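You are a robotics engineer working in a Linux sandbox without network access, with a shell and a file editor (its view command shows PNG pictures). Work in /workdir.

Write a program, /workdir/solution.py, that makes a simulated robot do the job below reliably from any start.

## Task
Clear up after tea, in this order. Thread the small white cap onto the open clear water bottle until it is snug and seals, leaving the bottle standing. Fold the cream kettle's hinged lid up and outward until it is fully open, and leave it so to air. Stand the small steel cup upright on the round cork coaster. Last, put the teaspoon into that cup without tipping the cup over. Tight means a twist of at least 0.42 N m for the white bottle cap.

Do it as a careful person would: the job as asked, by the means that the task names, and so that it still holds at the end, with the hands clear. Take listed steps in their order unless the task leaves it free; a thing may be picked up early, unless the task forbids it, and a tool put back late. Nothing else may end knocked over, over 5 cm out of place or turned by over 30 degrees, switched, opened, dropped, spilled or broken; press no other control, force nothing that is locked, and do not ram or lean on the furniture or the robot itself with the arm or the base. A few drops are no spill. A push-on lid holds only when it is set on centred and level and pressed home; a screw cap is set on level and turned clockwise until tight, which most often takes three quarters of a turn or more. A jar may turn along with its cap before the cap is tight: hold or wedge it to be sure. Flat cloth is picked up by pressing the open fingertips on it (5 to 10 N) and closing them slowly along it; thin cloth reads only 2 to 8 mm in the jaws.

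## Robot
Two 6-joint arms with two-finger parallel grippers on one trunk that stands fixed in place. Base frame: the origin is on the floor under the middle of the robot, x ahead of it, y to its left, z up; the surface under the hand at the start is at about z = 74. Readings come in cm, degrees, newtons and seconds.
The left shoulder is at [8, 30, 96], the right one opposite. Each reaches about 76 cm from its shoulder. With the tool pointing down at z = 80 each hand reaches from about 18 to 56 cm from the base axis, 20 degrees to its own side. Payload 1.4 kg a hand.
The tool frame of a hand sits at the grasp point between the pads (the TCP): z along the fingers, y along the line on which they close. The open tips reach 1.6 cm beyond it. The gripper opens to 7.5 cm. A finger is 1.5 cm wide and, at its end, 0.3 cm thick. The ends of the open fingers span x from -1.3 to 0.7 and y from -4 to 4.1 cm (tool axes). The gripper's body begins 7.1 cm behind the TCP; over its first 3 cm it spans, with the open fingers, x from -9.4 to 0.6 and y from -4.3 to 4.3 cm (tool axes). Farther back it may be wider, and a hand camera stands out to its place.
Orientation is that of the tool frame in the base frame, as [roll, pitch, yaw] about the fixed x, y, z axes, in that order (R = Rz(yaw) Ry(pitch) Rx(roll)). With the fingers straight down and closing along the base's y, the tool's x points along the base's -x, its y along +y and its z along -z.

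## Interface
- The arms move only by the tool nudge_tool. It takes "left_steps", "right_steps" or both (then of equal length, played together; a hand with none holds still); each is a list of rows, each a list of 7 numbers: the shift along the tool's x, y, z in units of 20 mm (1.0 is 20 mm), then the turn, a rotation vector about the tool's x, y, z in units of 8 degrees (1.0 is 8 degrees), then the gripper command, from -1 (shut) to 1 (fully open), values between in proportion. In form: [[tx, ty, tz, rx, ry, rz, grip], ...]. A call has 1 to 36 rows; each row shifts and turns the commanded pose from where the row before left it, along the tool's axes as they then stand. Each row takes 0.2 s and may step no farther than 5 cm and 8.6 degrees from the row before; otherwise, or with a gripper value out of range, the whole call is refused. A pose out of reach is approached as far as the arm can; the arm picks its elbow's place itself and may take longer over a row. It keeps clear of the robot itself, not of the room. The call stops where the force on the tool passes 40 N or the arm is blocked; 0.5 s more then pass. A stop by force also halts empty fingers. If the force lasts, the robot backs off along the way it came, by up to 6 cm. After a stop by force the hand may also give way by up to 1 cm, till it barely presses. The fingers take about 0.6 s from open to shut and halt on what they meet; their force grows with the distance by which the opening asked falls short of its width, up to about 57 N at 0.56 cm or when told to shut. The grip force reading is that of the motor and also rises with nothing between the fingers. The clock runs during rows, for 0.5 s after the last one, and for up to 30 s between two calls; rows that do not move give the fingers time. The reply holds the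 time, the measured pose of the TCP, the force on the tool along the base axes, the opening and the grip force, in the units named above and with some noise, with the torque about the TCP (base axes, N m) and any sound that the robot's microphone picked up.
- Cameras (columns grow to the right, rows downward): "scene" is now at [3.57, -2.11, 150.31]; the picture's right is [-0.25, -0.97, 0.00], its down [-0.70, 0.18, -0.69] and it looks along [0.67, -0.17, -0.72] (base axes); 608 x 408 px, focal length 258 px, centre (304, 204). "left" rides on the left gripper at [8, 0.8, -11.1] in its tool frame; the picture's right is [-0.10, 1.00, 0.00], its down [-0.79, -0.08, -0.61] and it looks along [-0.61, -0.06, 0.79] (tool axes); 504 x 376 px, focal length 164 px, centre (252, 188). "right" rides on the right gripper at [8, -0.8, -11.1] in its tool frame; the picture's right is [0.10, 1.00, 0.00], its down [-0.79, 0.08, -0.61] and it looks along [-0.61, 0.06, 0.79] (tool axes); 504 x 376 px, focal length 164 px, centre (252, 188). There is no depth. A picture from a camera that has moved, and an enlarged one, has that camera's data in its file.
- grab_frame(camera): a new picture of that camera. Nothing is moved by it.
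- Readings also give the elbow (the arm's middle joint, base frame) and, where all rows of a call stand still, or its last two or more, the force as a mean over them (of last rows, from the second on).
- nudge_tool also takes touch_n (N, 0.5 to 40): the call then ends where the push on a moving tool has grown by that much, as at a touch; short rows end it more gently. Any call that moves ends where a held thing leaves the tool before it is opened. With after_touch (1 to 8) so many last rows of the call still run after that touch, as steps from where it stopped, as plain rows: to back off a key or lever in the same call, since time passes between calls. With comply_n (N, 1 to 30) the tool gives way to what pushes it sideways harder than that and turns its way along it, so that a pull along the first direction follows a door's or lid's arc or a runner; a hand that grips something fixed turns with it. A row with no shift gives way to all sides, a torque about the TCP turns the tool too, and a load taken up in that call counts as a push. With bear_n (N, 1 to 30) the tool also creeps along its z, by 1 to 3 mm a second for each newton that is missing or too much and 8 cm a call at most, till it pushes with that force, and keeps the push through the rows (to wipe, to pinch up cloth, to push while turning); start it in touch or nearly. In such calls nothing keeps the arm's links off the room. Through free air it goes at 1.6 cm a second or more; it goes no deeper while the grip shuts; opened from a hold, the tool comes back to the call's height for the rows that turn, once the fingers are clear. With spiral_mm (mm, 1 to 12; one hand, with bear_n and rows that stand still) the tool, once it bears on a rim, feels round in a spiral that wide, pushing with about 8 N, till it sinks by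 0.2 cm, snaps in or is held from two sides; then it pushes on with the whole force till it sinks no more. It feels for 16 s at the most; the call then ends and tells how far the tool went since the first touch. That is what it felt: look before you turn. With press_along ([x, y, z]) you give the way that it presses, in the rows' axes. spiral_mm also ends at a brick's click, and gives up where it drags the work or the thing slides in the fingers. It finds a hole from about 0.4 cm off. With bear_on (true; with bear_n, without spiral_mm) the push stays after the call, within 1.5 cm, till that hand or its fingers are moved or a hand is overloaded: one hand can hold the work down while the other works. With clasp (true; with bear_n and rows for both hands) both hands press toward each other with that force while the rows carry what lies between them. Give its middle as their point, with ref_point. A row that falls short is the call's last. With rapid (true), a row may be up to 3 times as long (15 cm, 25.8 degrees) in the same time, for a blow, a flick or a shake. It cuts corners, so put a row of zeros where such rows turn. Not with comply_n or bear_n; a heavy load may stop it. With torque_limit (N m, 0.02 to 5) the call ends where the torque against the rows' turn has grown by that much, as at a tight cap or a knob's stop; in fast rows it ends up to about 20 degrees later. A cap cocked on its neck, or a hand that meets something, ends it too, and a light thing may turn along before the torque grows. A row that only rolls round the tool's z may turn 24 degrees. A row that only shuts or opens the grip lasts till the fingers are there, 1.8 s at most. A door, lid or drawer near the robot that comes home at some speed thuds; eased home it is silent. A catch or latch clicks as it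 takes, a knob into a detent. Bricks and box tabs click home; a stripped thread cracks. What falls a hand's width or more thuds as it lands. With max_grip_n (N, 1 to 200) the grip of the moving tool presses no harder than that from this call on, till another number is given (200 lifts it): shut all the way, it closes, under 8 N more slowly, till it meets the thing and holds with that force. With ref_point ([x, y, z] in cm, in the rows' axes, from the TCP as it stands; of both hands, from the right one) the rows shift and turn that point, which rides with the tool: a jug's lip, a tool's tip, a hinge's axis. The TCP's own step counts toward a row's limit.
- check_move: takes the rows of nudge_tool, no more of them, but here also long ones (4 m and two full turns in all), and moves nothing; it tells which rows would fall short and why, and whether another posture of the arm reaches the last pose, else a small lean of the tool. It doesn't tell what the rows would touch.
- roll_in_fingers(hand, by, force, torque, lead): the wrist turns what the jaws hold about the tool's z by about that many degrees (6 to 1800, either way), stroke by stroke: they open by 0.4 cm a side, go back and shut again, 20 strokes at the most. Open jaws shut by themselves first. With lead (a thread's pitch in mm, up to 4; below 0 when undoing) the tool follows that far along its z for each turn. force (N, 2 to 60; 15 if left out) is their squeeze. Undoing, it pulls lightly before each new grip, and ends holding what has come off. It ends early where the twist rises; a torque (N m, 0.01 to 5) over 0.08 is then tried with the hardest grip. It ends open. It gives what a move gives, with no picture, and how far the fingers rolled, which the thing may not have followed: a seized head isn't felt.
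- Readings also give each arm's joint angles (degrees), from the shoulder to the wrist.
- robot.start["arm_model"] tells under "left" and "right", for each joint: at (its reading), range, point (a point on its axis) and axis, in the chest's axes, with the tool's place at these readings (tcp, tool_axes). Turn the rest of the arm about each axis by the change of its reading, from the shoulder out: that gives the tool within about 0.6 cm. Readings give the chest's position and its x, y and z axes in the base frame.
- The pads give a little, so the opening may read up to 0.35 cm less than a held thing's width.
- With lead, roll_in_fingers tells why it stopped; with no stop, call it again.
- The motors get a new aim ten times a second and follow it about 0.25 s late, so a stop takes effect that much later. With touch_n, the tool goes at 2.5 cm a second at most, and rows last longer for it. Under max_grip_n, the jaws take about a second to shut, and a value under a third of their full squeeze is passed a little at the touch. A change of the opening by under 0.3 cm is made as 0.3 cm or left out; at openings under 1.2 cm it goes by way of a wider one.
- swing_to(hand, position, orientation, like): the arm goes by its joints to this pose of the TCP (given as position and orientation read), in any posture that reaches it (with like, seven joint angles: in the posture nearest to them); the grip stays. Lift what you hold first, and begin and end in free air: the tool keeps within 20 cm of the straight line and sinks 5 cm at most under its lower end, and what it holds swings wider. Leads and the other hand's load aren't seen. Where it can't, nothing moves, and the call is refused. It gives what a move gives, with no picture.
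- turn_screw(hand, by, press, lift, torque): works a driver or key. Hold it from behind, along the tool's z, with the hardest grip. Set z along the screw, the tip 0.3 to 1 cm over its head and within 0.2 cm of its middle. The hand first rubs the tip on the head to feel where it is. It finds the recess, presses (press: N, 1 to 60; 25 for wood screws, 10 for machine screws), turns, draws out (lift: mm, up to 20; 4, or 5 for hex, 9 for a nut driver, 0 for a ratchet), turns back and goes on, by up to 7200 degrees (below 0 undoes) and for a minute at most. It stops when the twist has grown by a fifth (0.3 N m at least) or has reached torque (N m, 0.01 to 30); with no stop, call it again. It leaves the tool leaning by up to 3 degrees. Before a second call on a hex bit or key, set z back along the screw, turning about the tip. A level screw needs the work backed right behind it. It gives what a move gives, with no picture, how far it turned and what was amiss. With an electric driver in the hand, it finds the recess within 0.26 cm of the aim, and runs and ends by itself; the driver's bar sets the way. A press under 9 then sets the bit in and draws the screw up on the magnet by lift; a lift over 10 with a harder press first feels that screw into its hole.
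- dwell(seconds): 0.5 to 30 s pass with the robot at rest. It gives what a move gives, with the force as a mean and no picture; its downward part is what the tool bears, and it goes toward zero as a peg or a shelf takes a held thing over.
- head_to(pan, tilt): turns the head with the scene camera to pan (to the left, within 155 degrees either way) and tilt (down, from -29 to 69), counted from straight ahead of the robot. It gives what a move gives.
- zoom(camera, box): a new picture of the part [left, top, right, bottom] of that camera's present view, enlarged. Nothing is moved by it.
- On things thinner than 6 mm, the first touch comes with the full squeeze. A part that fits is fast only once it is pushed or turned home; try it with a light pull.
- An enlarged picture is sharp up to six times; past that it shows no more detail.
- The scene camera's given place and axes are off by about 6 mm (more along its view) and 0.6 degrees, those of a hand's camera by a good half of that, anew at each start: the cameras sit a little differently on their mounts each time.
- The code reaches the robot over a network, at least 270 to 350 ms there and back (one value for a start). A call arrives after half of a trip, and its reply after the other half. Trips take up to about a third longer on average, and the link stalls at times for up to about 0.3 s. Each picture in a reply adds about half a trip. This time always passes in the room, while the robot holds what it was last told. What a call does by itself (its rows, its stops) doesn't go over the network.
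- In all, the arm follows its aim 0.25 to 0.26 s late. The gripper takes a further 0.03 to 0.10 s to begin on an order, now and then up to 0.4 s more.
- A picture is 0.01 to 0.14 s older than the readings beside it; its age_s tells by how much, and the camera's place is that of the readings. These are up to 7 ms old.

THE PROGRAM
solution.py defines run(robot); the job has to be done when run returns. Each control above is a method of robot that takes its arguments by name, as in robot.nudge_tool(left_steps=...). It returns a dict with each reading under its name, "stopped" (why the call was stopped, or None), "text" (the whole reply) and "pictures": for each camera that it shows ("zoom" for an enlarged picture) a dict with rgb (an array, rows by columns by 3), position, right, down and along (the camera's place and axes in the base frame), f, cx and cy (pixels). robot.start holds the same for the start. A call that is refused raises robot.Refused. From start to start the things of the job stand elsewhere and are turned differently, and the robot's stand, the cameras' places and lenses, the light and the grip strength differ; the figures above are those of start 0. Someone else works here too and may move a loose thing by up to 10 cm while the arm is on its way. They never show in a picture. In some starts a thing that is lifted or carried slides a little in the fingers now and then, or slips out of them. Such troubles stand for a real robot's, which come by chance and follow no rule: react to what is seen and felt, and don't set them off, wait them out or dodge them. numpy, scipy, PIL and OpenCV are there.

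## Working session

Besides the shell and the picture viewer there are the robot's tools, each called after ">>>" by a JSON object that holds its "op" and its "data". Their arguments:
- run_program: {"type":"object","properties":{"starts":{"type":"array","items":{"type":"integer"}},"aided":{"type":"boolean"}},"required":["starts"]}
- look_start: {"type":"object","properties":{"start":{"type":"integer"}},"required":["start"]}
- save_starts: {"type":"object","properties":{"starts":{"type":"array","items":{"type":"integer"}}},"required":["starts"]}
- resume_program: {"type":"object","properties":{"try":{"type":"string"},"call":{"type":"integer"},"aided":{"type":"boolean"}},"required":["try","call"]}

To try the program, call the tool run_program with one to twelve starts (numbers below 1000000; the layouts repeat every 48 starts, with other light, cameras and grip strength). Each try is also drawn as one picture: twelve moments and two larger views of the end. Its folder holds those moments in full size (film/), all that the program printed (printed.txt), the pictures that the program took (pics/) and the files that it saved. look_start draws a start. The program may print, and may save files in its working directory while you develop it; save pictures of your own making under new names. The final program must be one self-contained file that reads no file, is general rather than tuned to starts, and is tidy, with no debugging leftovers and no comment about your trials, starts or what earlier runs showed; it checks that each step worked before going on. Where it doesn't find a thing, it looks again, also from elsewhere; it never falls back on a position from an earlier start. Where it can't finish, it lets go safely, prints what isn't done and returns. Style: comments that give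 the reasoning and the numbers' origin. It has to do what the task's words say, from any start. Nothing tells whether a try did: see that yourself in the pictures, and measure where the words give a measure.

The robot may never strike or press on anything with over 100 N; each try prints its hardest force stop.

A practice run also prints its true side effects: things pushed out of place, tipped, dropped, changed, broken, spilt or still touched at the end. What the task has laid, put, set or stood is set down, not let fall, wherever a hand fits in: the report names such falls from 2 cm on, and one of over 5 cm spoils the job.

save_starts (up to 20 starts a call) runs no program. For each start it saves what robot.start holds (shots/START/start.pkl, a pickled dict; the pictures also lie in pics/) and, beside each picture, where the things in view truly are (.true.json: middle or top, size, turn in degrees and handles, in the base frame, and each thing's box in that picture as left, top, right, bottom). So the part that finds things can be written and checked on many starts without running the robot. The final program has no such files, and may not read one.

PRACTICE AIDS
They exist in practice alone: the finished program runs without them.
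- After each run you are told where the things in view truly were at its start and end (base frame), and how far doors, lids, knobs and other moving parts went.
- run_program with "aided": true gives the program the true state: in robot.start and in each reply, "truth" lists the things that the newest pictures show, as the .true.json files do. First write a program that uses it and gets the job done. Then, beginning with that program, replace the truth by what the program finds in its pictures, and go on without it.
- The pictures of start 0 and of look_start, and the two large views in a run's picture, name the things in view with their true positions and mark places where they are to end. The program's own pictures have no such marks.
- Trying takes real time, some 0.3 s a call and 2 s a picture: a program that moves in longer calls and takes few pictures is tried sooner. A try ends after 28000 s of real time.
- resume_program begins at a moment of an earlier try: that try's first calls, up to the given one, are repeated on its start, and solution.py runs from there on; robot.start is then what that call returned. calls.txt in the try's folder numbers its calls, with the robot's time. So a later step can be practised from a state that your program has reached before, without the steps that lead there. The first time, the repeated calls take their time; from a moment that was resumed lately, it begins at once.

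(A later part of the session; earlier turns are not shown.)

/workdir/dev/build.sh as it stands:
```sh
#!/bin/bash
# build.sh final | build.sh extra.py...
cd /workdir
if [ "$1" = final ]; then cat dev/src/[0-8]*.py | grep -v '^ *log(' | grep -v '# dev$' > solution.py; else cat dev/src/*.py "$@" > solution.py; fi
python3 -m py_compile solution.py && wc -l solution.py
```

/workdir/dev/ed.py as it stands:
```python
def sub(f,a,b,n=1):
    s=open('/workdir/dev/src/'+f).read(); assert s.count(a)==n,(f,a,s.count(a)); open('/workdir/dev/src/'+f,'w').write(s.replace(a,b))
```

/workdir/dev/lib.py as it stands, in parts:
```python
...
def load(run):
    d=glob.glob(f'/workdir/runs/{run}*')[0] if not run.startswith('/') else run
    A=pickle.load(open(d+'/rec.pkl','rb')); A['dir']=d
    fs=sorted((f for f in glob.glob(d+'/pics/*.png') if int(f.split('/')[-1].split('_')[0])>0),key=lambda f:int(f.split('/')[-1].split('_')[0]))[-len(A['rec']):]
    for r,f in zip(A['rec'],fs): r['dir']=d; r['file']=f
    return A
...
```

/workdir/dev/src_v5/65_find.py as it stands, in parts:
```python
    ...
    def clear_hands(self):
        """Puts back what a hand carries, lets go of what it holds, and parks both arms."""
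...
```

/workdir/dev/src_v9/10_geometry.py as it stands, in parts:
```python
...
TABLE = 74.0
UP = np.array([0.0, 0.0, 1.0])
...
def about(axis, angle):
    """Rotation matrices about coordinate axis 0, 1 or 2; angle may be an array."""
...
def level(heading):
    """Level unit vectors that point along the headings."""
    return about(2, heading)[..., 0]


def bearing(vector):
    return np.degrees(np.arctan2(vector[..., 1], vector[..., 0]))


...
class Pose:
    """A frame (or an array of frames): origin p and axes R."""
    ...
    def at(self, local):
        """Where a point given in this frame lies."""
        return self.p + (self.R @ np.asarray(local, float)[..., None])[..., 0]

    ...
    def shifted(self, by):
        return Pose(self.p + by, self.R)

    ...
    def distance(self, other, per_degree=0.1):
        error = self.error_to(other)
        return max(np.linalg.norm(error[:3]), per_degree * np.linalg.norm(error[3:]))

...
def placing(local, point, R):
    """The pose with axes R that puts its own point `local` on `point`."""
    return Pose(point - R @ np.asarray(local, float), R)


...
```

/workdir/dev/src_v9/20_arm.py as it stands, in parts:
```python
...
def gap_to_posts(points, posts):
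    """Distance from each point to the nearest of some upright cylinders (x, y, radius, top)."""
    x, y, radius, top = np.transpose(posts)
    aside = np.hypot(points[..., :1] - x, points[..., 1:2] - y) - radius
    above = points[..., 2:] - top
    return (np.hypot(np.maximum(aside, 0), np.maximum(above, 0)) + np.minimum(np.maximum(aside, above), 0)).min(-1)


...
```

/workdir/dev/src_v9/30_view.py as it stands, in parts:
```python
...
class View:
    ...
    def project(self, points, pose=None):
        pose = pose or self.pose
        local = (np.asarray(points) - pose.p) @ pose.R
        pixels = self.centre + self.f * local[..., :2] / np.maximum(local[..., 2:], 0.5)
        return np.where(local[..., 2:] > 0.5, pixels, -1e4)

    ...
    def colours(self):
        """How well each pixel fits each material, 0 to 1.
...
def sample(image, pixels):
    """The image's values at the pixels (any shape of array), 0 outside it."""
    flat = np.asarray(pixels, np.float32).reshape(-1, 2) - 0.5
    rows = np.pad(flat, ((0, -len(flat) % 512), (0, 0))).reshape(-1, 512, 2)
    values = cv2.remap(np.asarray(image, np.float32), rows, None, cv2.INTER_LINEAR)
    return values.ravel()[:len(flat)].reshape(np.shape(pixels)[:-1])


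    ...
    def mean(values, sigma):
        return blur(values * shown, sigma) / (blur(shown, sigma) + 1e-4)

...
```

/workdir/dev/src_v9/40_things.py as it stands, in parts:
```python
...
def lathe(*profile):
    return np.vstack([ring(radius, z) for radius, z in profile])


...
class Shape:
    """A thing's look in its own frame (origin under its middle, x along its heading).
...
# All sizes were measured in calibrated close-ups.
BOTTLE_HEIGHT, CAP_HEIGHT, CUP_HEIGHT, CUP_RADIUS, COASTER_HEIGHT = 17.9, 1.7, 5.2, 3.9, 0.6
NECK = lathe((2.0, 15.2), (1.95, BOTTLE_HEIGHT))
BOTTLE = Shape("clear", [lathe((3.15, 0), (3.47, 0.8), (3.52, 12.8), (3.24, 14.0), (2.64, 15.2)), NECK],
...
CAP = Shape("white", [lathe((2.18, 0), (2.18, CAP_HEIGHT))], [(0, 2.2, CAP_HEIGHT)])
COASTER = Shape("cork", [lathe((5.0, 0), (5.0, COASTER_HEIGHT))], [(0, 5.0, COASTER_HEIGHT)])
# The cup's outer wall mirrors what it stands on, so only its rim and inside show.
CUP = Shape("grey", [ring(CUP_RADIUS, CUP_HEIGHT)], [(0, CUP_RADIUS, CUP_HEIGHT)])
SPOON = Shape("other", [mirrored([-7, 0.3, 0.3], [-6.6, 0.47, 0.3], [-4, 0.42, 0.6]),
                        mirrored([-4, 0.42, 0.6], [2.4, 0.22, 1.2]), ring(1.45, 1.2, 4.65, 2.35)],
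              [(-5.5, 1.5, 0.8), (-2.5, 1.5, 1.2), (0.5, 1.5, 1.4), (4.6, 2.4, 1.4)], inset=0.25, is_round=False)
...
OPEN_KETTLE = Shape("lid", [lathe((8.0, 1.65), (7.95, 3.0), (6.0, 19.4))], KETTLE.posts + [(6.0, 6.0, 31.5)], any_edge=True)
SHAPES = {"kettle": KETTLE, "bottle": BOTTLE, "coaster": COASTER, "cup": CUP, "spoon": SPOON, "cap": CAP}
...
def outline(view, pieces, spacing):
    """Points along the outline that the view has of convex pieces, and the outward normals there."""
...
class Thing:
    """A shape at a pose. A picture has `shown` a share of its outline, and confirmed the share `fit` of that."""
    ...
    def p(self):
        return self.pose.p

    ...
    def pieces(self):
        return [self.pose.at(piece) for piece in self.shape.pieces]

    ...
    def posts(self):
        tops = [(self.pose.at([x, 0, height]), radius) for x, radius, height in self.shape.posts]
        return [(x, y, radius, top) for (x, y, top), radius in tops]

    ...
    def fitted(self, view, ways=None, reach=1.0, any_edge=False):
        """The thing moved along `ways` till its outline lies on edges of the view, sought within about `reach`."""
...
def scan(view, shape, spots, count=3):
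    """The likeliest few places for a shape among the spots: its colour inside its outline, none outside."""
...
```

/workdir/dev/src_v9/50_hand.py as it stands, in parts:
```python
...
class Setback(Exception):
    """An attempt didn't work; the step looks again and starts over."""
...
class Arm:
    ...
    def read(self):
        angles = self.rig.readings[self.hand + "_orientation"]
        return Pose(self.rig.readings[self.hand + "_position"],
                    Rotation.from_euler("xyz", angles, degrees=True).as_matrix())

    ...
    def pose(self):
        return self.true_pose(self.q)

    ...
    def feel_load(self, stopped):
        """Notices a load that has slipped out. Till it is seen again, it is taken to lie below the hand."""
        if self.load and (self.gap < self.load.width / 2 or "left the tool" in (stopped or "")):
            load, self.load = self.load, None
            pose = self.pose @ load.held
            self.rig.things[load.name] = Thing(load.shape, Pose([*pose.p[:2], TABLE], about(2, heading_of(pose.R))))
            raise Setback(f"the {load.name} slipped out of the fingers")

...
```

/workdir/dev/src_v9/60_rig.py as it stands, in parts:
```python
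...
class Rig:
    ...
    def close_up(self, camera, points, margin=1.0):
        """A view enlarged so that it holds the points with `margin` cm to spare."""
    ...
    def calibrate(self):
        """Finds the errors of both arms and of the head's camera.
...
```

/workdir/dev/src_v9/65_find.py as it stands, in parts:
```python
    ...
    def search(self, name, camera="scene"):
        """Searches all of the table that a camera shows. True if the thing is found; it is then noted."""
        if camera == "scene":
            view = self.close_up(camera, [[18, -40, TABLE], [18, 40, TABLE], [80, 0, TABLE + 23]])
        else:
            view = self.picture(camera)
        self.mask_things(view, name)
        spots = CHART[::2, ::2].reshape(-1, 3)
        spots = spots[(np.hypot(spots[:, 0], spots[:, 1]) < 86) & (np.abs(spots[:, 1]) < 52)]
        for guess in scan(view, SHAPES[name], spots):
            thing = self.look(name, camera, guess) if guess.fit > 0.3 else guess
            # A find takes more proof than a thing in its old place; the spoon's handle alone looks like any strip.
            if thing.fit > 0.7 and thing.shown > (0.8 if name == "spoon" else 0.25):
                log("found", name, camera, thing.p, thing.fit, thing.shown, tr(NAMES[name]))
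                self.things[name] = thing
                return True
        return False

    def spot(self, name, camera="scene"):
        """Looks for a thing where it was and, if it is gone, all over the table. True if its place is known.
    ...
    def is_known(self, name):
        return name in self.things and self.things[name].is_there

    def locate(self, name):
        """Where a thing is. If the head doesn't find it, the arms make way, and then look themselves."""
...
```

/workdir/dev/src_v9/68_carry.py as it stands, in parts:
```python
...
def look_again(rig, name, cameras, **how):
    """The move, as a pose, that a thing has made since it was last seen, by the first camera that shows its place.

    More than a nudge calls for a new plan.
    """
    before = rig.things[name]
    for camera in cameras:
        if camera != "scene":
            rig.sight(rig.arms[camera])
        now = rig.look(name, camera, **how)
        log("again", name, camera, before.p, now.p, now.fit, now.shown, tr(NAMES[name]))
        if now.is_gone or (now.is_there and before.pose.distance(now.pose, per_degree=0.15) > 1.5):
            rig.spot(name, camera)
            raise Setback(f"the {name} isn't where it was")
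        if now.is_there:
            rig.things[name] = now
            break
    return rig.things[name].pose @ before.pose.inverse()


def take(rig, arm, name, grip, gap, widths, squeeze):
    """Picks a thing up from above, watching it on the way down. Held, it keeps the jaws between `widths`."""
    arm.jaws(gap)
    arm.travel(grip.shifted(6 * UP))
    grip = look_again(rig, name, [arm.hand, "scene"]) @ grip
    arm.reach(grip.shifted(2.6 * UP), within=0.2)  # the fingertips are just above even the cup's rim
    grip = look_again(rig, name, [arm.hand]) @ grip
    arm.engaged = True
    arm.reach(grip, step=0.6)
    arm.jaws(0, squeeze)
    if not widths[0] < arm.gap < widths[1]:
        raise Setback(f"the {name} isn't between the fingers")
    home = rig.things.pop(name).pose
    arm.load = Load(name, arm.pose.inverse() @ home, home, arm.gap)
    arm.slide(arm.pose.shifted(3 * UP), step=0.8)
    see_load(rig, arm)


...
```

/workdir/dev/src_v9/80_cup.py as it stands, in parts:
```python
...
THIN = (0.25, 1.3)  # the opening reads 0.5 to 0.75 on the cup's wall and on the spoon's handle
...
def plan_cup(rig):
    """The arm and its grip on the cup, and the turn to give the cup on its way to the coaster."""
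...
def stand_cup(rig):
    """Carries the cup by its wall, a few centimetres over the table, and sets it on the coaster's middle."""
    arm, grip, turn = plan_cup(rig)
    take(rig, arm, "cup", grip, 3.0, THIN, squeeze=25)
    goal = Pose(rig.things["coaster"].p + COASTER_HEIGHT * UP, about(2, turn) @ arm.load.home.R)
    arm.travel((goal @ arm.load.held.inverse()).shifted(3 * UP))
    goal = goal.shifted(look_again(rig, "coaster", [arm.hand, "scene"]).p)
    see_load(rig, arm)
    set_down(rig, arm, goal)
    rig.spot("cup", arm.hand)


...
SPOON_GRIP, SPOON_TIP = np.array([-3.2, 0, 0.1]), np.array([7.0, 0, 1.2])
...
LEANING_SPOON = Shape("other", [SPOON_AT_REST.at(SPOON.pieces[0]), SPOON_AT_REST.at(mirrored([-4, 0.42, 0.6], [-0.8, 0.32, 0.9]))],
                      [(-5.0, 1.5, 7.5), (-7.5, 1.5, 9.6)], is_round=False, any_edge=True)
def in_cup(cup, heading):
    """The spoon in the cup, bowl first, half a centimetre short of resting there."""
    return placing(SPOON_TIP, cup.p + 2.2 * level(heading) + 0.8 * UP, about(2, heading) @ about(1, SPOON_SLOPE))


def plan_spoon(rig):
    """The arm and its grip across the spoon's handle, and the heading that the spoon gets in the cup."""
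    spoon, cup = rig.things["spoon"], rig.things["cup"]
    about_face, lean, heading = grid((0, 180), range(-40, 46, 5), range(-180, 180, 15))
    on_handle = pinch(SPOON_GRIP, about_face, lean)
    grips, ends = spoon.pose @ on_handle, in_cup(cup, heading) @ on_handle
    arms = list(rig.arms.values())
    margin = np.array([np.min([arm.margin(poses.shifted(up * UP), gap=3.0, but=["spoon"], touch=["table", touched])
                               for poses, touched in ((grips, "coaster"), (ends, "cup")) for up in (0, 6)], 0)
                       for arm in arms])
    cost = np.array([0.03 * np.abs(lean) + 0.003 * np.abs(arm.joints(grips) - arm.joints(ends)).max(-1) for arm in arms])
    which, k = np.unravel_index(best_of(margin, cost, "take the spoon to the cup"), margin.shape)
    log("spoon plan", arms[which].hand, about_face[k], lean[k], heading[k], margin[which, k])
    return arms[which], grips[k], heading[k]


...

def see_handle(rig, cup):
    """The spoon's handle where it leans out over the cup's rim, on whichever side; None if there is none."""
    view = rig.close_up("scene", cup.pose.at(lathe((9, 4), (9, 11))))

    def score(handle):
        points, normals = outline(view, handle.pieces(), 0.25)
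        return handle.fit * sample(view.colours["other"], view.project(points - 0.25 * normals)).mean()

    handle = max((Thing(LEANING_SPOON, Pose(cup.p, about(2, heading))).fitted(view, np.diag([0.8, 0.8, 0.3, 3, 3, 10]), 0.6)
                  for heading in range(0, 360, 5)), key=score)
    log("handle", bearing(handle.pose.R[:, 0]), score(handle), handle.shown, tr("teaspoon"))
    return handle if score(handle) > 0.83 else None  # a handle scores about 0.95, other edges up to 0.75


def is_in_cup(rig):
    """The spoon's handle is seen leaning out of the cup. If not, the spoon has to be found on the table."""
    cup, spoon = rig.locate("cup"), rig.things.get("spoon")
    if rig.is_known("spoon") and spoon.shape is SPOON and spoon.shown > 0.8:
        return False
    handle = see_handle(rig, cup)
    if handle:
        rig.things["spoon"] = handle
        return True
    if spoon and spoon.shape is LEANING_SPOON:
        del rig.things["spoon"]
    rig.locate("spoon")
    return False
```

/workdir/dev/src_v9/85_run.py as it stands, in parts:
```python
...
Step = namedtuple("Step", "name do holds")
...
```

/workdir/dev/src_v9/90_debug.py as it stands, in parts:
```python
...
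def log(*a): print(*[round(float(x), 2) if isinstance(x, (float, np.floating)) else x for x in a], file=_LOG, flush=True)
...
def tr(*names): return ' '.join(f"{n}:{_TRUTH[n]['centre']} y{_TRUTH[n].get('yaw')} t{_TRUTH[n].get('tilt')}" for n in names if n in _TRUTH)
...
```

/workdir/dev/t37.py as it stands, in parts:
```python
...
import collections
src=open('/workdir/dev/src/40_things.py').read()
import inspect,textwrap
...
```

View /workdir/dev/v.png

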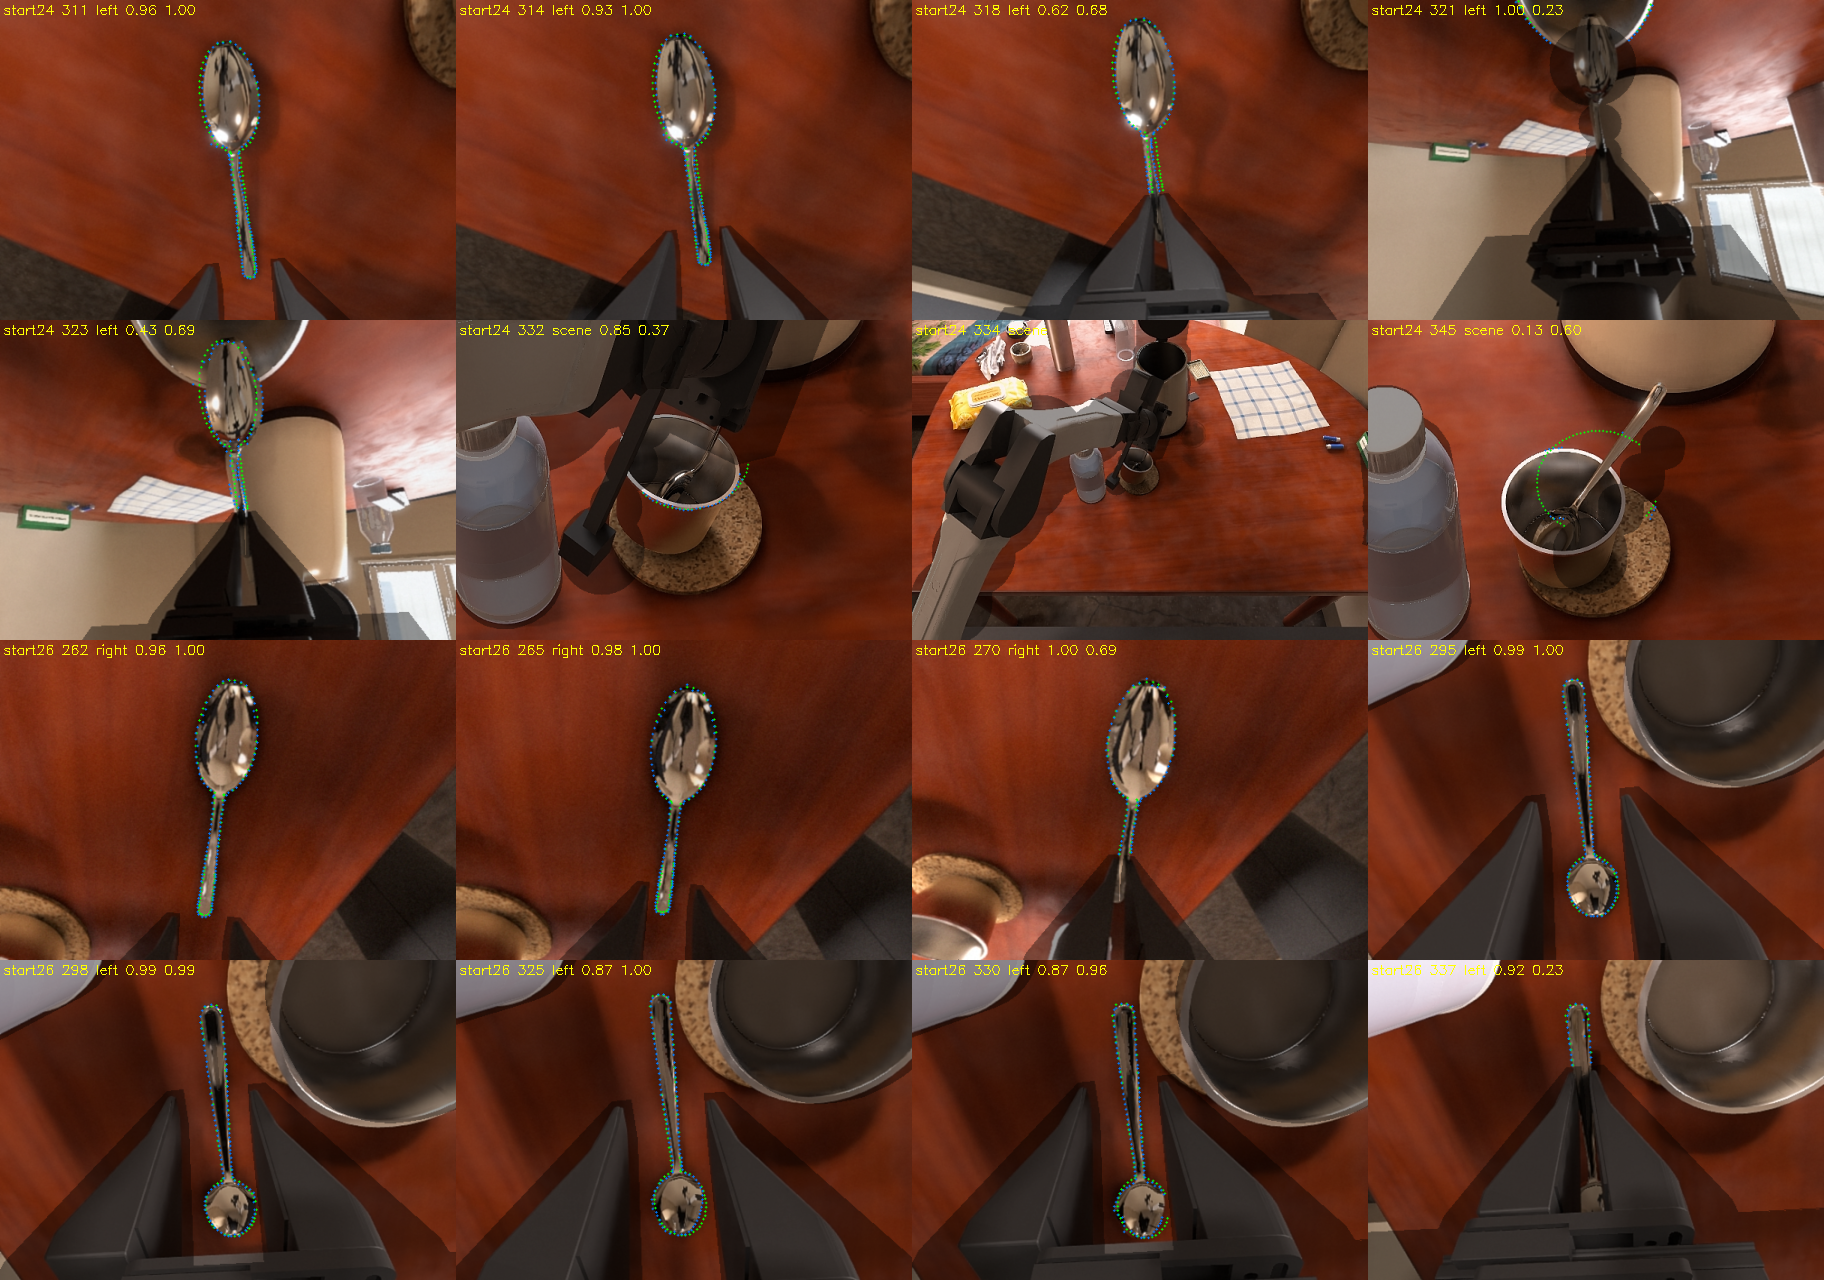

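```bash
cd /workdir
python3 - <<'E'
exec(open('dev/ed.py').read())
sub('50_hand.py','''        if self.load and (self.gap < self.load.width / 2 or "left the tool" in (stopped or "")):''',
'''        if self.load and (self.gap < max(self.load.width - 1.0, 0.1) or "left the tool" in (stopped or "")):''')
sub('50_hand.py','''        """Notices a load that has slipped out. Till it is seen again, it is taken to lie below the hand."""''',
'''        """Notices a load that has slipped out. Till it is seen again, it is taken to lie below the hand.

        A spoon that has only rolled onto its flat side still keeps the jaws 2 mm apart.
        """''')
sub('65_find.py','''        for guess in scan(view, SHAPES[name], spots):
''','''        for guess in scan(view, SHAPES[name], spots):
            if name != "coaster" and "coaster" in self.things:
                is_over = gap_to_posts(guess.p + UP, self.things["coaster"].posts()) < 0.5
                guess.pose = guess.pose.shifted(is_over * COASTER_HEIGHT * UP)
''')
sub('68_carry.py','''by the first camera that shows its place.

    More than a nudge calls for a new plan.
    """
    before = rig.things[name]
''','''by the first camera that shows it.

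    If it is missed, or has moved by more than a nudge, that calls for a new plan.
    """
    before, has_left = rig.things[name], False
''')
sub('68_carry.py','''        if now.is_gone or (now.is_there and before.pose.distance(now.pose, per_degree=0.15) > 1.5):
            rig.spot(name, camera)
            raise Setback(f"the {name} isn't where it was")
        if now.is_there:
            rig.things[name] = now
            break
''','''        has_left = has_left or now.is_gone
        if now.is_there:
            rig.things[name], has_left = now, before.pose.distance(now.pose, per_degree=0.15) > 1.5
            break
    if has_left:
        rig.spot(name, cameras[0])
        raise Setback(f"the {name} isn't where it was")
''')
sub('68_carry.py','''    grip = look_again(rig, name, [arm.hand]) @ grip''','''    grip = look_again(rig, name, [arm.hand, "scene"]) @ grip''')
sub('80_cup.py','''    arm, grip, turn = plan_cup(rig)
    take(rig, arm, "cup", grip, 3.0, THIN, squeeze=25)
''','''    has_spoon = is_in_cup(rig)  # if the cup is pushed off later on, the handle is in the way and rides along
    arm, grip, turn = plan_cup(rig)
    take(rig, arm, "cup", grip, 3.0, THIN, squeeze=25)
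    if has_spoon:
        del rig.things["spoon"]
''')
sub('80_cup.py','''    """The spoon in the cup, bowl first, half a centimetre short of resting there."""
    return placing(SPOON_TIP, cup.p + 2.2 * level(heading) + 0.8 * UP,''','''    """The spoon in the cup, bowl first, 1 cm short of resting there.

    It must not touch while it is held: by its edges, it would snap round in the pads and kick the cup.
    """
    return placing(SPOON_TIP, cup.p + 2.0 * level(heading) + 1.4 * UP,''')
sub('80_cup.py','''    spoon, cup = rig.things["spoon"], rig.things["cup"]
    about_face''','''    spoon, cup = rig.locate("spoon"), rig.things["cup"]
    about_face''')
s=open('dev/src/80_cup.py').read()
s=s[:s.index('def see_handle')]+'''def is_in_cup(rig):
    """The spoon's handle is seen leaning out over the cup's rim, on whichever side."""
    cup, spoon = rig.locate("cup"), rig.things.get("spoon")
    if rig.is_known("spoon") and spoon.shape is SPOON and spoon.shown > 0.8:
        return False
    view = rig.close_up("scene", cup.pose.at(lathe((9, 4), (9, 11))))

    def score(handle):
        points, normals = outline(view, handle.pieces(), 0.25)
        return handle.fit * sample(view.colours["other"], view.project(points - 0.25 * normals)).mean()

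    guesses = [Thing(LEANING_SPOON, Pose(cup.p, about(2, heading))) for heading in range(0, 360, 5)]
    handle = max((guess.fitted(view, np.diag([0.8, 0.8, 0.3, 3, 3, 10]), 0.6) for guess in guesses), key=score)
    log("handle", bearing(handle.pose.R[:, 0]), score(handle), handle.shown, tr("teaspoon"))
    is_seen = score(handle) > 0.83  # a handle scores about 0.95, other edges up to 0.75
    if is_seen:
        rig.things["spoon"] = handle
    elif spoon and spoon.shape is LEANING_SPOON:
        del rig.things["spoon"]
    return is_seen

'''
open('dev/src/80_cup.py','w').write(s)
E
cat dev/ed.py; dev/build.sh; ls dev/*.py | tr '\n' ' '; grep -n "#30[0-7] \|STEP put" runs/040_start24/log.txt | cut -c1-120; sed -n '300,310p' runs/040_start24/calls.txt | cut -c1-120
```

```text
def sub(f,a,b,n=1):
    s=open('/workdir/dev/src/'+f).read(); assert s.count(a)==n,(f,a,s.count(a)); open('/workdir/dev/src/'+f,'w').write(s.replace(a,b))
1811 solution.py
dev/an1.py dev/an2.py dev/an3.py dev/ba.py dev/base.py dev/col.py dev/e1.py dev/e10.py dev/e2.py dev/e3.py dev/e30.py dev/e4.py dev/e5.py dev/e6.py dev/e7.py dev/e8.py dev/e9.py dev/ed.py dev/fake.py dev/fits.py dev/lib.py dev/mont.py dev/pick.py dev/reg.py dev/sh.py dev/t1.py dev/t10.py dev/t11.py dev/t12.py dev/t13.py dev/t14.py dev/t15.py dev/t16.py dev/t17.py dev/t18.py dev/t2.py dev/t3.py dev/t30.py dev/t31.py dev/t32.py dev/t33.py dev/t34.py dev/t35.py dev/t36.py dev/t37.py dev/t4.py dev/t40.py dev/t41.py dev/t5.py dev/t6.py dev/t7.py dev/t8.py dev/t9.py dev/tab.py dev/x40.py dev/x41.py 271:STEP put the spoon into the cup
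293:STEP put the spoon into the cup
295:  #307 510.3 l n=1 [26.86 37.96 96.77] F [2.4, 0.9, 1.1] T [-0.03, 0.03, -0.02] g 3.0 0.1  
300 501.2 s zoom
301 501.8 s zoom
302 502.5 s zoom
303 503.1 s zoom
304 507.5 s zoom
305 508.1 s zoom
306 508.8 s zoom
307 510.3 s nudge_tool
308 518.4 s nudge_tool
309 519.5 s nudge_tool
310 520.0 s grab_frame
```

```bash
cd /workdir && python3 - <<'E'
exec(open('dev/ed.py').read())
sub('65_find.py','''            if name != "coaster" and "coaster" in self.things:
                is_over = gap_to_posts(guess.p + UP, self.things["coaster"].posts()) < 0.5
                guess.pose = guess.pose.shifted(is_over * COASTER_HEIGHT * UP)
''','''            if coaster and np.linalg.norm(guess.p - coaster.p) < COASTER_RADIUS:
                guess.pose = guess.pose.shifted(COASTER_HEIGHT * UP)
''')
sub('65_find.py','''        for guess in scan(view, SHAPES[name], spots):
''','''        coaster = name != "coaster" and self.things.get("coaster")
        for guess in scan(view, SHAPES[name], spots):
''')
sub('40_things.py','''BOTTLE_HEIGHT, CAP_HEIGHT, CUP_HEIGHT, CUP_RADIUS, COASTER_HEIGHT = 17.9, 1.7, 5.2, 3.9, 0.6
''','''BOTTLE_HEIGHT, CAP_HEIGHT, CUP_HEIGHT, COASTER_HEIGHT = 17.9, 1.7, 5.2, 0.6
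CUP_RADIUS, COASTER_RADIUS = 3.9, 5.0
''')
sub('40_things.py','''COASTER = Shape("cork", [lathe((5.0, 0), (5.0, COASTER_HEIGHT))], [(0, 5.0, COASTER_HEIGHT)])''',
'''COASTER = Shape("cork", [lathe((COASTER_RADIUS, 0), (COASTER_RADIUS, COASTER_HEIGHT))],
                [(0, COASTER_RADIUS, COASTER_HEIGHT)])''')
E
cat > dev/x42.py <<'E'

# resume after the kettle step: cap is tight, lid is open
_gb = get_bearings
def get_bearings(rig):
    clear_hands(rig) if False else None
    rig.calibrate(); rig.cap = "tight"
    for name in ("bottle", "coaster", "cup", "spoon"):
        rig.spot(name)
    t = _TRUTH['kettle']; off = rig.things['coaster'].p[:2] - np.array(_TRUTH['coaster']['centre'][:2])
    c = np.array(t['centre'][:2]) - 3.15 * level(t['yaw'])[:2] + off
    rig.things['kettle'] = Thing(OPEN_KETTLE, Pose([*c, TABLE], about(2, t['yaw'])))
    rig.spot('kettle')
E
dev/build.sh dev/x42.py
```

```text
1825 solution.py
```

>>> {"op": "resume_program", "data": {"try": "040_start24", "call": 306, "aided": true}}

```text
start 24: the program crashed; ended at 509 s after 0 calls; force stops 0; side effects: none; picture: runs/041_start24/film.png
truly, at the start (base frame, cm): water bottle middle [47.6, 11.0, 82.9], turned 82.0 degrees; kettle lid middle [71.0, -4.9, 93.9], turned to -0.0 degrees (shut 0.0, open 82.0); steel cup middle [50.1, -30.9, 76.6], turned 149.0 degrees; coaster middle [51.9, -0.1, 74.3], turned 85.0 degrees; teaspoon middle [35.9, -3.6, 74.7], turned 33.0 degrees; white bottle cap middle [60.7, 21.0, 74.8], turned -180.0 degrees; battery middle [60.5, -51.0, 74.5], turned 90.0 degrees; used battery box middle [58.0, -60.5, 76.2], turned -180.0 degrees; wipe pack lid middle [74.5, 41.5, 79.0], turned to -0.0 degrees (shut 0.0, open 150.0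); wet wipe pack middle [74.5, 41.5, 76.6], turned 112.0 degrees; drying cloth middle [77.9, -37.2, 74.1], its own corners [[88.5, -21.3, 74.2], [62.9, -26.3, 74.5], [67.7, -52.2, 74.1], [93.2, -47.1, 74.3]], 100% lying open; kettle switch middle [76.2, -14.7, 76.2], turned to -0.0 degrees (shut 0.0, open 14.0); kettle middle [73.8, -5.0, 83.8], turned 0.0 degrees
truly, at the end (base frame, cm): water bottle middle [48.0, 11.2, 82.9], turned 77.0 degrees; kettle lid middle [76.4, -5.7, 99.6], turned to 82.0 degrees (shut 0.0, open 82.0); steel cup middle [51.5, 0.0, 77.2], turned 148.0 degrees; coaster middle [51.9, -0.1, 74.3], turned 85.0 degrees; teaspoon middle [37.0, 4.6, 74.7], turned 36.0 degrees; white bottle cap middle [48.0, 11.2, 91.3], turned 114.0 degrees; battery middle [60.5, -51.0, 74.5], turned 90.0 degrees; used battery box middle [58.0, -60.5, 76.2], turned -180.0 degrees
truly, parts that move: kettle lid turns from 0 (shut) to 82 (open) degrees: -0 at the start, -0 to 82 on the way, 82 at the end; wipe pack lid turns from 0 (shut) to 150 (open) degrees: -0 at the start, -0 to -0 on the way, -0 at the end; kettle switch turns from 0 (shut) to 14 (open) degrees: -0 at the start, -0 to -0 on the way, 0 at the end
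Traceback (most recent call last):
  File "solution.py", line 1812, in run
    try: _run(robot)
         ~~~~^^^^^^^
  File "solution.py", line 1736, in run
    rig = Rig(robot)
  File "solution.py", line 1772, in _dinit
    _init(self, robot)
    ~~~~~^^^^^^^^^^^^^
  File "solution.py", line 888, in __init__
    self.arms = {hand: Arm(self, hand) for hand in SIDE}
                       ~~~^^^^^^^^^^^^
  File "solution.py", line 615, in __init__
    self.mount = self.read.inverse() @ View(rig.readings["pictures"][hand]).given
                                            ~~~~~~~~~~~~~~~~~~~~~~~~^^^^^^
KeyError: 'left'

During handling of the above exception, another exception occurred:

Traceback (most recent call last):
  File "solution.py", line 1813, in run
    finally: dump()
             ~~~~^^
  File "solution.py", line 1807, in dump
    _pk.dump(dict(rec=_REC, errors={h: a.errors for h, a in rig.arms.items()}, head=rig.head_error, chart=rig.chart and [np.float16(c) for c in rig.chart]), open('rec.pkl', 'wb'))
                                                            ^^^^^^^^
AttributeError: 'Rig' object has no attribute 'arms'
```

```bash
cd /workdir && cat >> dev/x42.py <<'E'

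_run2 = run
def run(robot):
    r = dict(robot.dwell(seconds=0.5)); r['pictures'] = {}; r['truth'] = []
    for c in ('left', 'right', 'scene'):
        g = robot.grab_frame(camera=c); r['pictures'][c] = g['pictures'][c]; r['truth'] += g.get('truth', [])
    robot.start = r
    _run2(robot)
E
dev/build.sh dev/x42.py
```

```text
1833 solution.py
```

>>> {"op": "resume_program", "data": {"try": "040_start24", "call": 306, "aided": true}}

```text
start 24: the program crashed; ended at 583 s after 46 calls; force stops 0; side effects: none; picture: runs/042_start24/film.png
truly, at the start (base frame, cm): water bottle middle [47.6, 11.0, 82.9], turned 82.0 degrees; kettle lid middle [71.0, -4.9, 93.9], turned to -0.0 degrees (shut 0.0, open 82.0); steel cup middle [50.1, -30.9, 76.6], turned 149.0 degrees; coaster middle [51.9, -0.1, 74.3], turned 85.0 degrees; teaspoon middle [35.9, -3.6, 74.7], turned 33.0 degrees; white bottle cap middle [60.7, 21.0, 74.8], turned -180.0 degrees; battery middle [60.5, -51.0, 74.5], turned 90.0 degrees; used battery box middle [58.0, -60.5, 76.2], turned -180.0 degrees; wipe pack lid middle [74.5, 41.5, 79.0], turned to -0.0 degrees (shut 0.0, open 150.0); wet wipe pack middle [74.5, 41.5, 76.6], turned 112.0 degrees; drying cloth middle [77.9, -37.2, 74.1], its own corners [[88.5, -21.3, 74.2], [62.9, -26.3, 74.5], [67.7, -52.2, 74.1], [93.2, -47.1, 74.3]], 100% lying open; kettle switch middle [76.2, -14.7, 76.2], turned to -0.0 degrees (shut 0.0, open 14.0); kettle middle [73.8, -5.0, 83.8], turned 0.0 degrees
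truly, at the end (base frame, cm): water bottle middle [48.0, 11.2, 82.9], turned 77.0 degrees; kettle lid middle [76.4, -5.7, 99.6], turned to 82.0 degrees (shut 0.0, open 82.0); steel cup middle [51.5, 0.0, 77.2], turned 148.0 degrees; coaster middle [51.9, -0.1, 74.3], turned 85.0 degrees; teaspoon middle [37.0, 4.6, 74.7], turned 36.0 degrees; white bottle cap middle [48.0, 11.2, 91.3], turned 114.0 degrees; battery middle [60.5, -51.0, 74.5], turned 90.0 degrees; used battery box middle [58.0, -60.5, 76.2], turned -180.0 degrees; battery middle [63.0, -51.0, 74.5], turned -100.0 degrees
truly, parts that move: kettle lid turns from 0 (shut) to 82 (open) degrees: -0 at the start, -0 to 82 on the way, 82 at the end; wipe pack lid turns from 0 (shut) to 150 (open) degrees: -0 at the start, -0 to -0 on the way, -0 at the end; kettle switch turns from 0 (shut) to 14 (open) degrees: -0 at the start, -0 to -0 on the way, 0 at the end
Traceback (most recent call last):
  File "solution.py", line 1833, in run
    _run2(robot)
    ~~~~~^^^^^^^
  File "solution.py", line 1812, in run
    try: _run(robot)
         ~~~~^^^^^^^
  File "solution.py", line 1741, in run
    get_bearings(rig)
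    ~~~~~~~~~~~~^^^^^
  File "solution.py", line 1822, in get_bearings
    t = _TRUTH['kettle']; off = rig.things['coaster'].p[:2] - np.array(_TRUTH['coaster']['centre'][:2])
                                ~~~~~~~~~~^^^^^^^^^^^
KeyError: 'coaster'
```

>>> {"op": "resume_program", "data": {"try": "040_start24", "call": 345, "aided": true}}

```text
start 24: the program crashed; ended at 649 s after 51 calls; force stops 0; side effects: none; picture: runs/043_start24/film.png
truly, at the start (base frame, cm): water bottle middle [47.6, 11.0, 82.9], turned 82.0 degrees; kettle lid middle [71.0, -4.9, 93.9], turned to -0.0 degrees (shut 0.0, open 82.0); steel cup middle [50.1, -30.9, 76.6], turned 149.0 degrees; coaster middle [51.9, -0.1, 74.3], turned 85.0 degrees; teaspoon middle [35.9, -3.6, 74.7], turned 33.0 degrees; white bottle cap middle [60.7, 21.0, 74.8], turned -180.0 degrees; battery middle [60.5, -51.0, 74.5], turned 90.0 degrees; used battery box middle [58.0, -60.5, 76.2], turned -180.0 degrees; wipe pack lid middle [74.5, 41.5, 79.0], turned to -0.0 degrees (shut 0.0, open 150.0); wet wipe pack middle [74.5, 41.5, 76.6], turned 112.0 degrees; drying cloth middle [77.9, -37.2, 74.1], its own corners [[88.5, -21.3, 74.2], [62.9, -26.3, 74.5], [67.7, -52.2, 74.1], [93.2, -47.1, 74.3]], 100% lying open; kettle switch middle [76.2, -14.7, 76.2], turned to -0.0 degrees (shut 0.0, open 14.0); kettle middle [73.8, -5.0, 83.8], turned 0.0 degrees
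truly, at the end (base frame, cm): water bottle middle [48.0, 11.2, 82.9], turned 77.0 degrees; kettle lid middle [76.4, -5.7, 99.6], turned to 82.0 degrees (shut 0.0, open 82.0); steel cup middle [51.8, -0.2, 77.2], turned 147.0 degrees; coaster middle [51.9, -0.1, 74.3], turned 85.0 degrees; teaspoon middle [54.3, -1.8, 79.4], turned 143.0 degrees; white bottle cap middle [48.0, 11.2, 91.3], turned 114.0 degrees; battery middle [60.5, -51.0, 74.5], turned 90.0 degrees; used battery box middle [58.0, -60.5, 76.2], turned -180.0 degrees; battery middle [63.0, -51.0, 74.5], turned -100.0 degrees
truly, parts that move: kettle lid turns from 0 (shut) to 82 (open) degrees: -0 at the start, -0 to 82 on the way, 82 at the end; wipe pack lid turns from 0 (shut) to 150 (open) degrees: -0 at the start, -0 to -0 on the way, -0 at the end; kettle switch turns from 0 (shut) to 14 (open) degrees: -0 at the start, -0 to -0 on the way, 0 at the end
Traceback (most recent call last):
  File "solution.py", line 1833, in run
    _run2(robot)
    ~~~~~^^^^^^^
  File "solution.py", line 1812, in run
    try: _run(robot)
         ~~~~^^^^^^^
  File "solution.py", line 1741, in run
    get_bearings(rig)
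    ~~~~~~~~~~~~^^^^^
  File "solution.py", line 1822, in get_bearings
    t = _TRUTH['kettle']; off = rig.things['coaster'].p[:2] - np.array(_TRUTH['coaster']['centre'][:2])
                                ~~~~~~~~~~^^^^^^^^^^^
KeyError: 'coaster'
```

```bash
cd /workdir && python3 - <<'E'
s=open('dev/x42.py').read()
a=s.index('    clear_hands(rig) if'); b=s.index("    c = np.array(t['centre']")
s=s[:a]+'''    rig.calibrate(); rig.cap = "tight"
    rig.spot("bottle")
    off = rig.things['bottle'].p[:2] - np.array(_TRUTH['water bottle']['centre'][:2])
    rig.things['coaster'] = Thing(COASTER, Pose([*(np.array(_TRUTH['coaster']['centre'][:2]) + off), TABLE], np.eye(3)), 1, 1)
    for name in ("cup", "coaster", "spoon"):
        rig.spot(name)
    t = _TRUTH['kettle']
'''+s[b:]
open('dev/x42.py','w').write(s)
E
cat > dev/x43.py <<'E'

# after all is done once: set the cup (with the spoon in it) 2.6 cm off the coaster's middle, then let the program repair that
_isin = STEPS[3].holds; _once = []
def _holds(rig):
    ok = _isin(rig)
    if ok and not _once:
        _once.append(1); c = rig.things['coaster']; keep = c.pose
        c.pose = keep.shifted(np.array([-1.2, 2.3, 0])); la = look_again
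        globals()['look_again'] = lambda rig, name, *a, **k: Pose(np.zeros(3), np.eye(3)) if name == 'coaster' else la(rig, name, *a, **k)
        stand_cup(rig)
        globals()['look_again'] = la; c.pose = keep
        rig.things['cup'] = Thing(CUP, Pose(keep.p + COASTER_HEIGHT * UP, np.eye(3)))
        raise Setback("experiment: cup set off-centre")
    return ok
STEPS = STEPS[:3] + (Step(STEPS[3].name, STEPS[3].do, _holds),)
E
dev/build.sh dev/x42.py dev/x43.py
```

```text
1850 solution.py
```

>>> {"op": "resume_program", "data": {"try": "040_start24", "call": 306, "aided": true}}

```text
start 24: the program ran to its end; ended at 741 s after 162 calls; force stops 0; side effects: none; picture: runs/044_start24/film.png
truly, at the start (base frame, cm): water bottle middle [47.6, 11.0, 82.9], turned 82.0 degrees; kettle lid middle [71.0, -4.9, 93.9], turned to -0.0 degrees (shut 0.0, open 82.0); steel cup middle [50.1, -30.9, 76.6], turned 149.0 degrees; coaster middle [51.9, -0.1, 74.3], turned 85.0 degrees; teaspoon middle [35.9, -3.6, 74.7], turned 33.0 degrees; white bottle cap middle [60.7, 21.0, 74.8], turned -180.0 degrees; battery middle [60.5, -51.0, 74.5], turned 90.0 degrees; used battery box middle [58.0, -60.5, 76.2], turned -180.0 degrees; wipe pack lid middle [74.5, 41.5, 79.0], turned to -0.0 degrees (shut 0.0, open 150.0); wet wipe pack middle [74.5, 41.5, 76.6], turned 112.0 degrees; drying cloth middle [77.9, -37.2, 74.1], its own corners [[88.5, -21.3, 74.2], [62.9, -26.3, 74.5], [67.7, -52.2, 74.1], [93.2, -47.1, 74.3]], 100% lying open; kettle switch middle [76.2, -14.7, 76.2], turned to -0.0 degrees (shut 0.0, open 14.0); kettle middle [73.8, -5.0, 83.8], turned 0.0 degrees
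truly, at the end (base frame, cm): water bottle middle [48.0, 11.2, 82.9], turned 77.0 degrees; kettle lid middle [76.4, -5.7, 99.6], turned to 82.0 degrees (shut 0.0, open 82.0); steel cup middle [50.6, 0.0, 77.2], turned 167.0 degrees; coaster middle [51.9, -0.1, 74.3], turned 85.0 degrees; teaspoon middle [53.3, -1.1, 79.4], turned 153.0 degrees; white bottle cap middle [48.0, 11.2, 91.3], turned 114.0 degrees; battery middle [60.5, -51.0, 74.5], turned 90.0 degrees; used battery box middle [58.0, -60.5, 76.2], turned -180.0 degrees
truly, parts that move: kettle lid turns from 0 (shut) to 82 (open) degrees: -0 at the start, -0 to 82 on the way, 82 at the end; wipe pack lid turns from 0 (shut) to 150 (open) degrees: -0 at the start, -0 to -0 on the way, -0 at the end; kettle switch turns from 0 (shut) to 14 (open) degrees: -0 at the start, -0 to -0 on the way, 0 at the end
Setback: experiment: cup set off-centre.
All is done.
```

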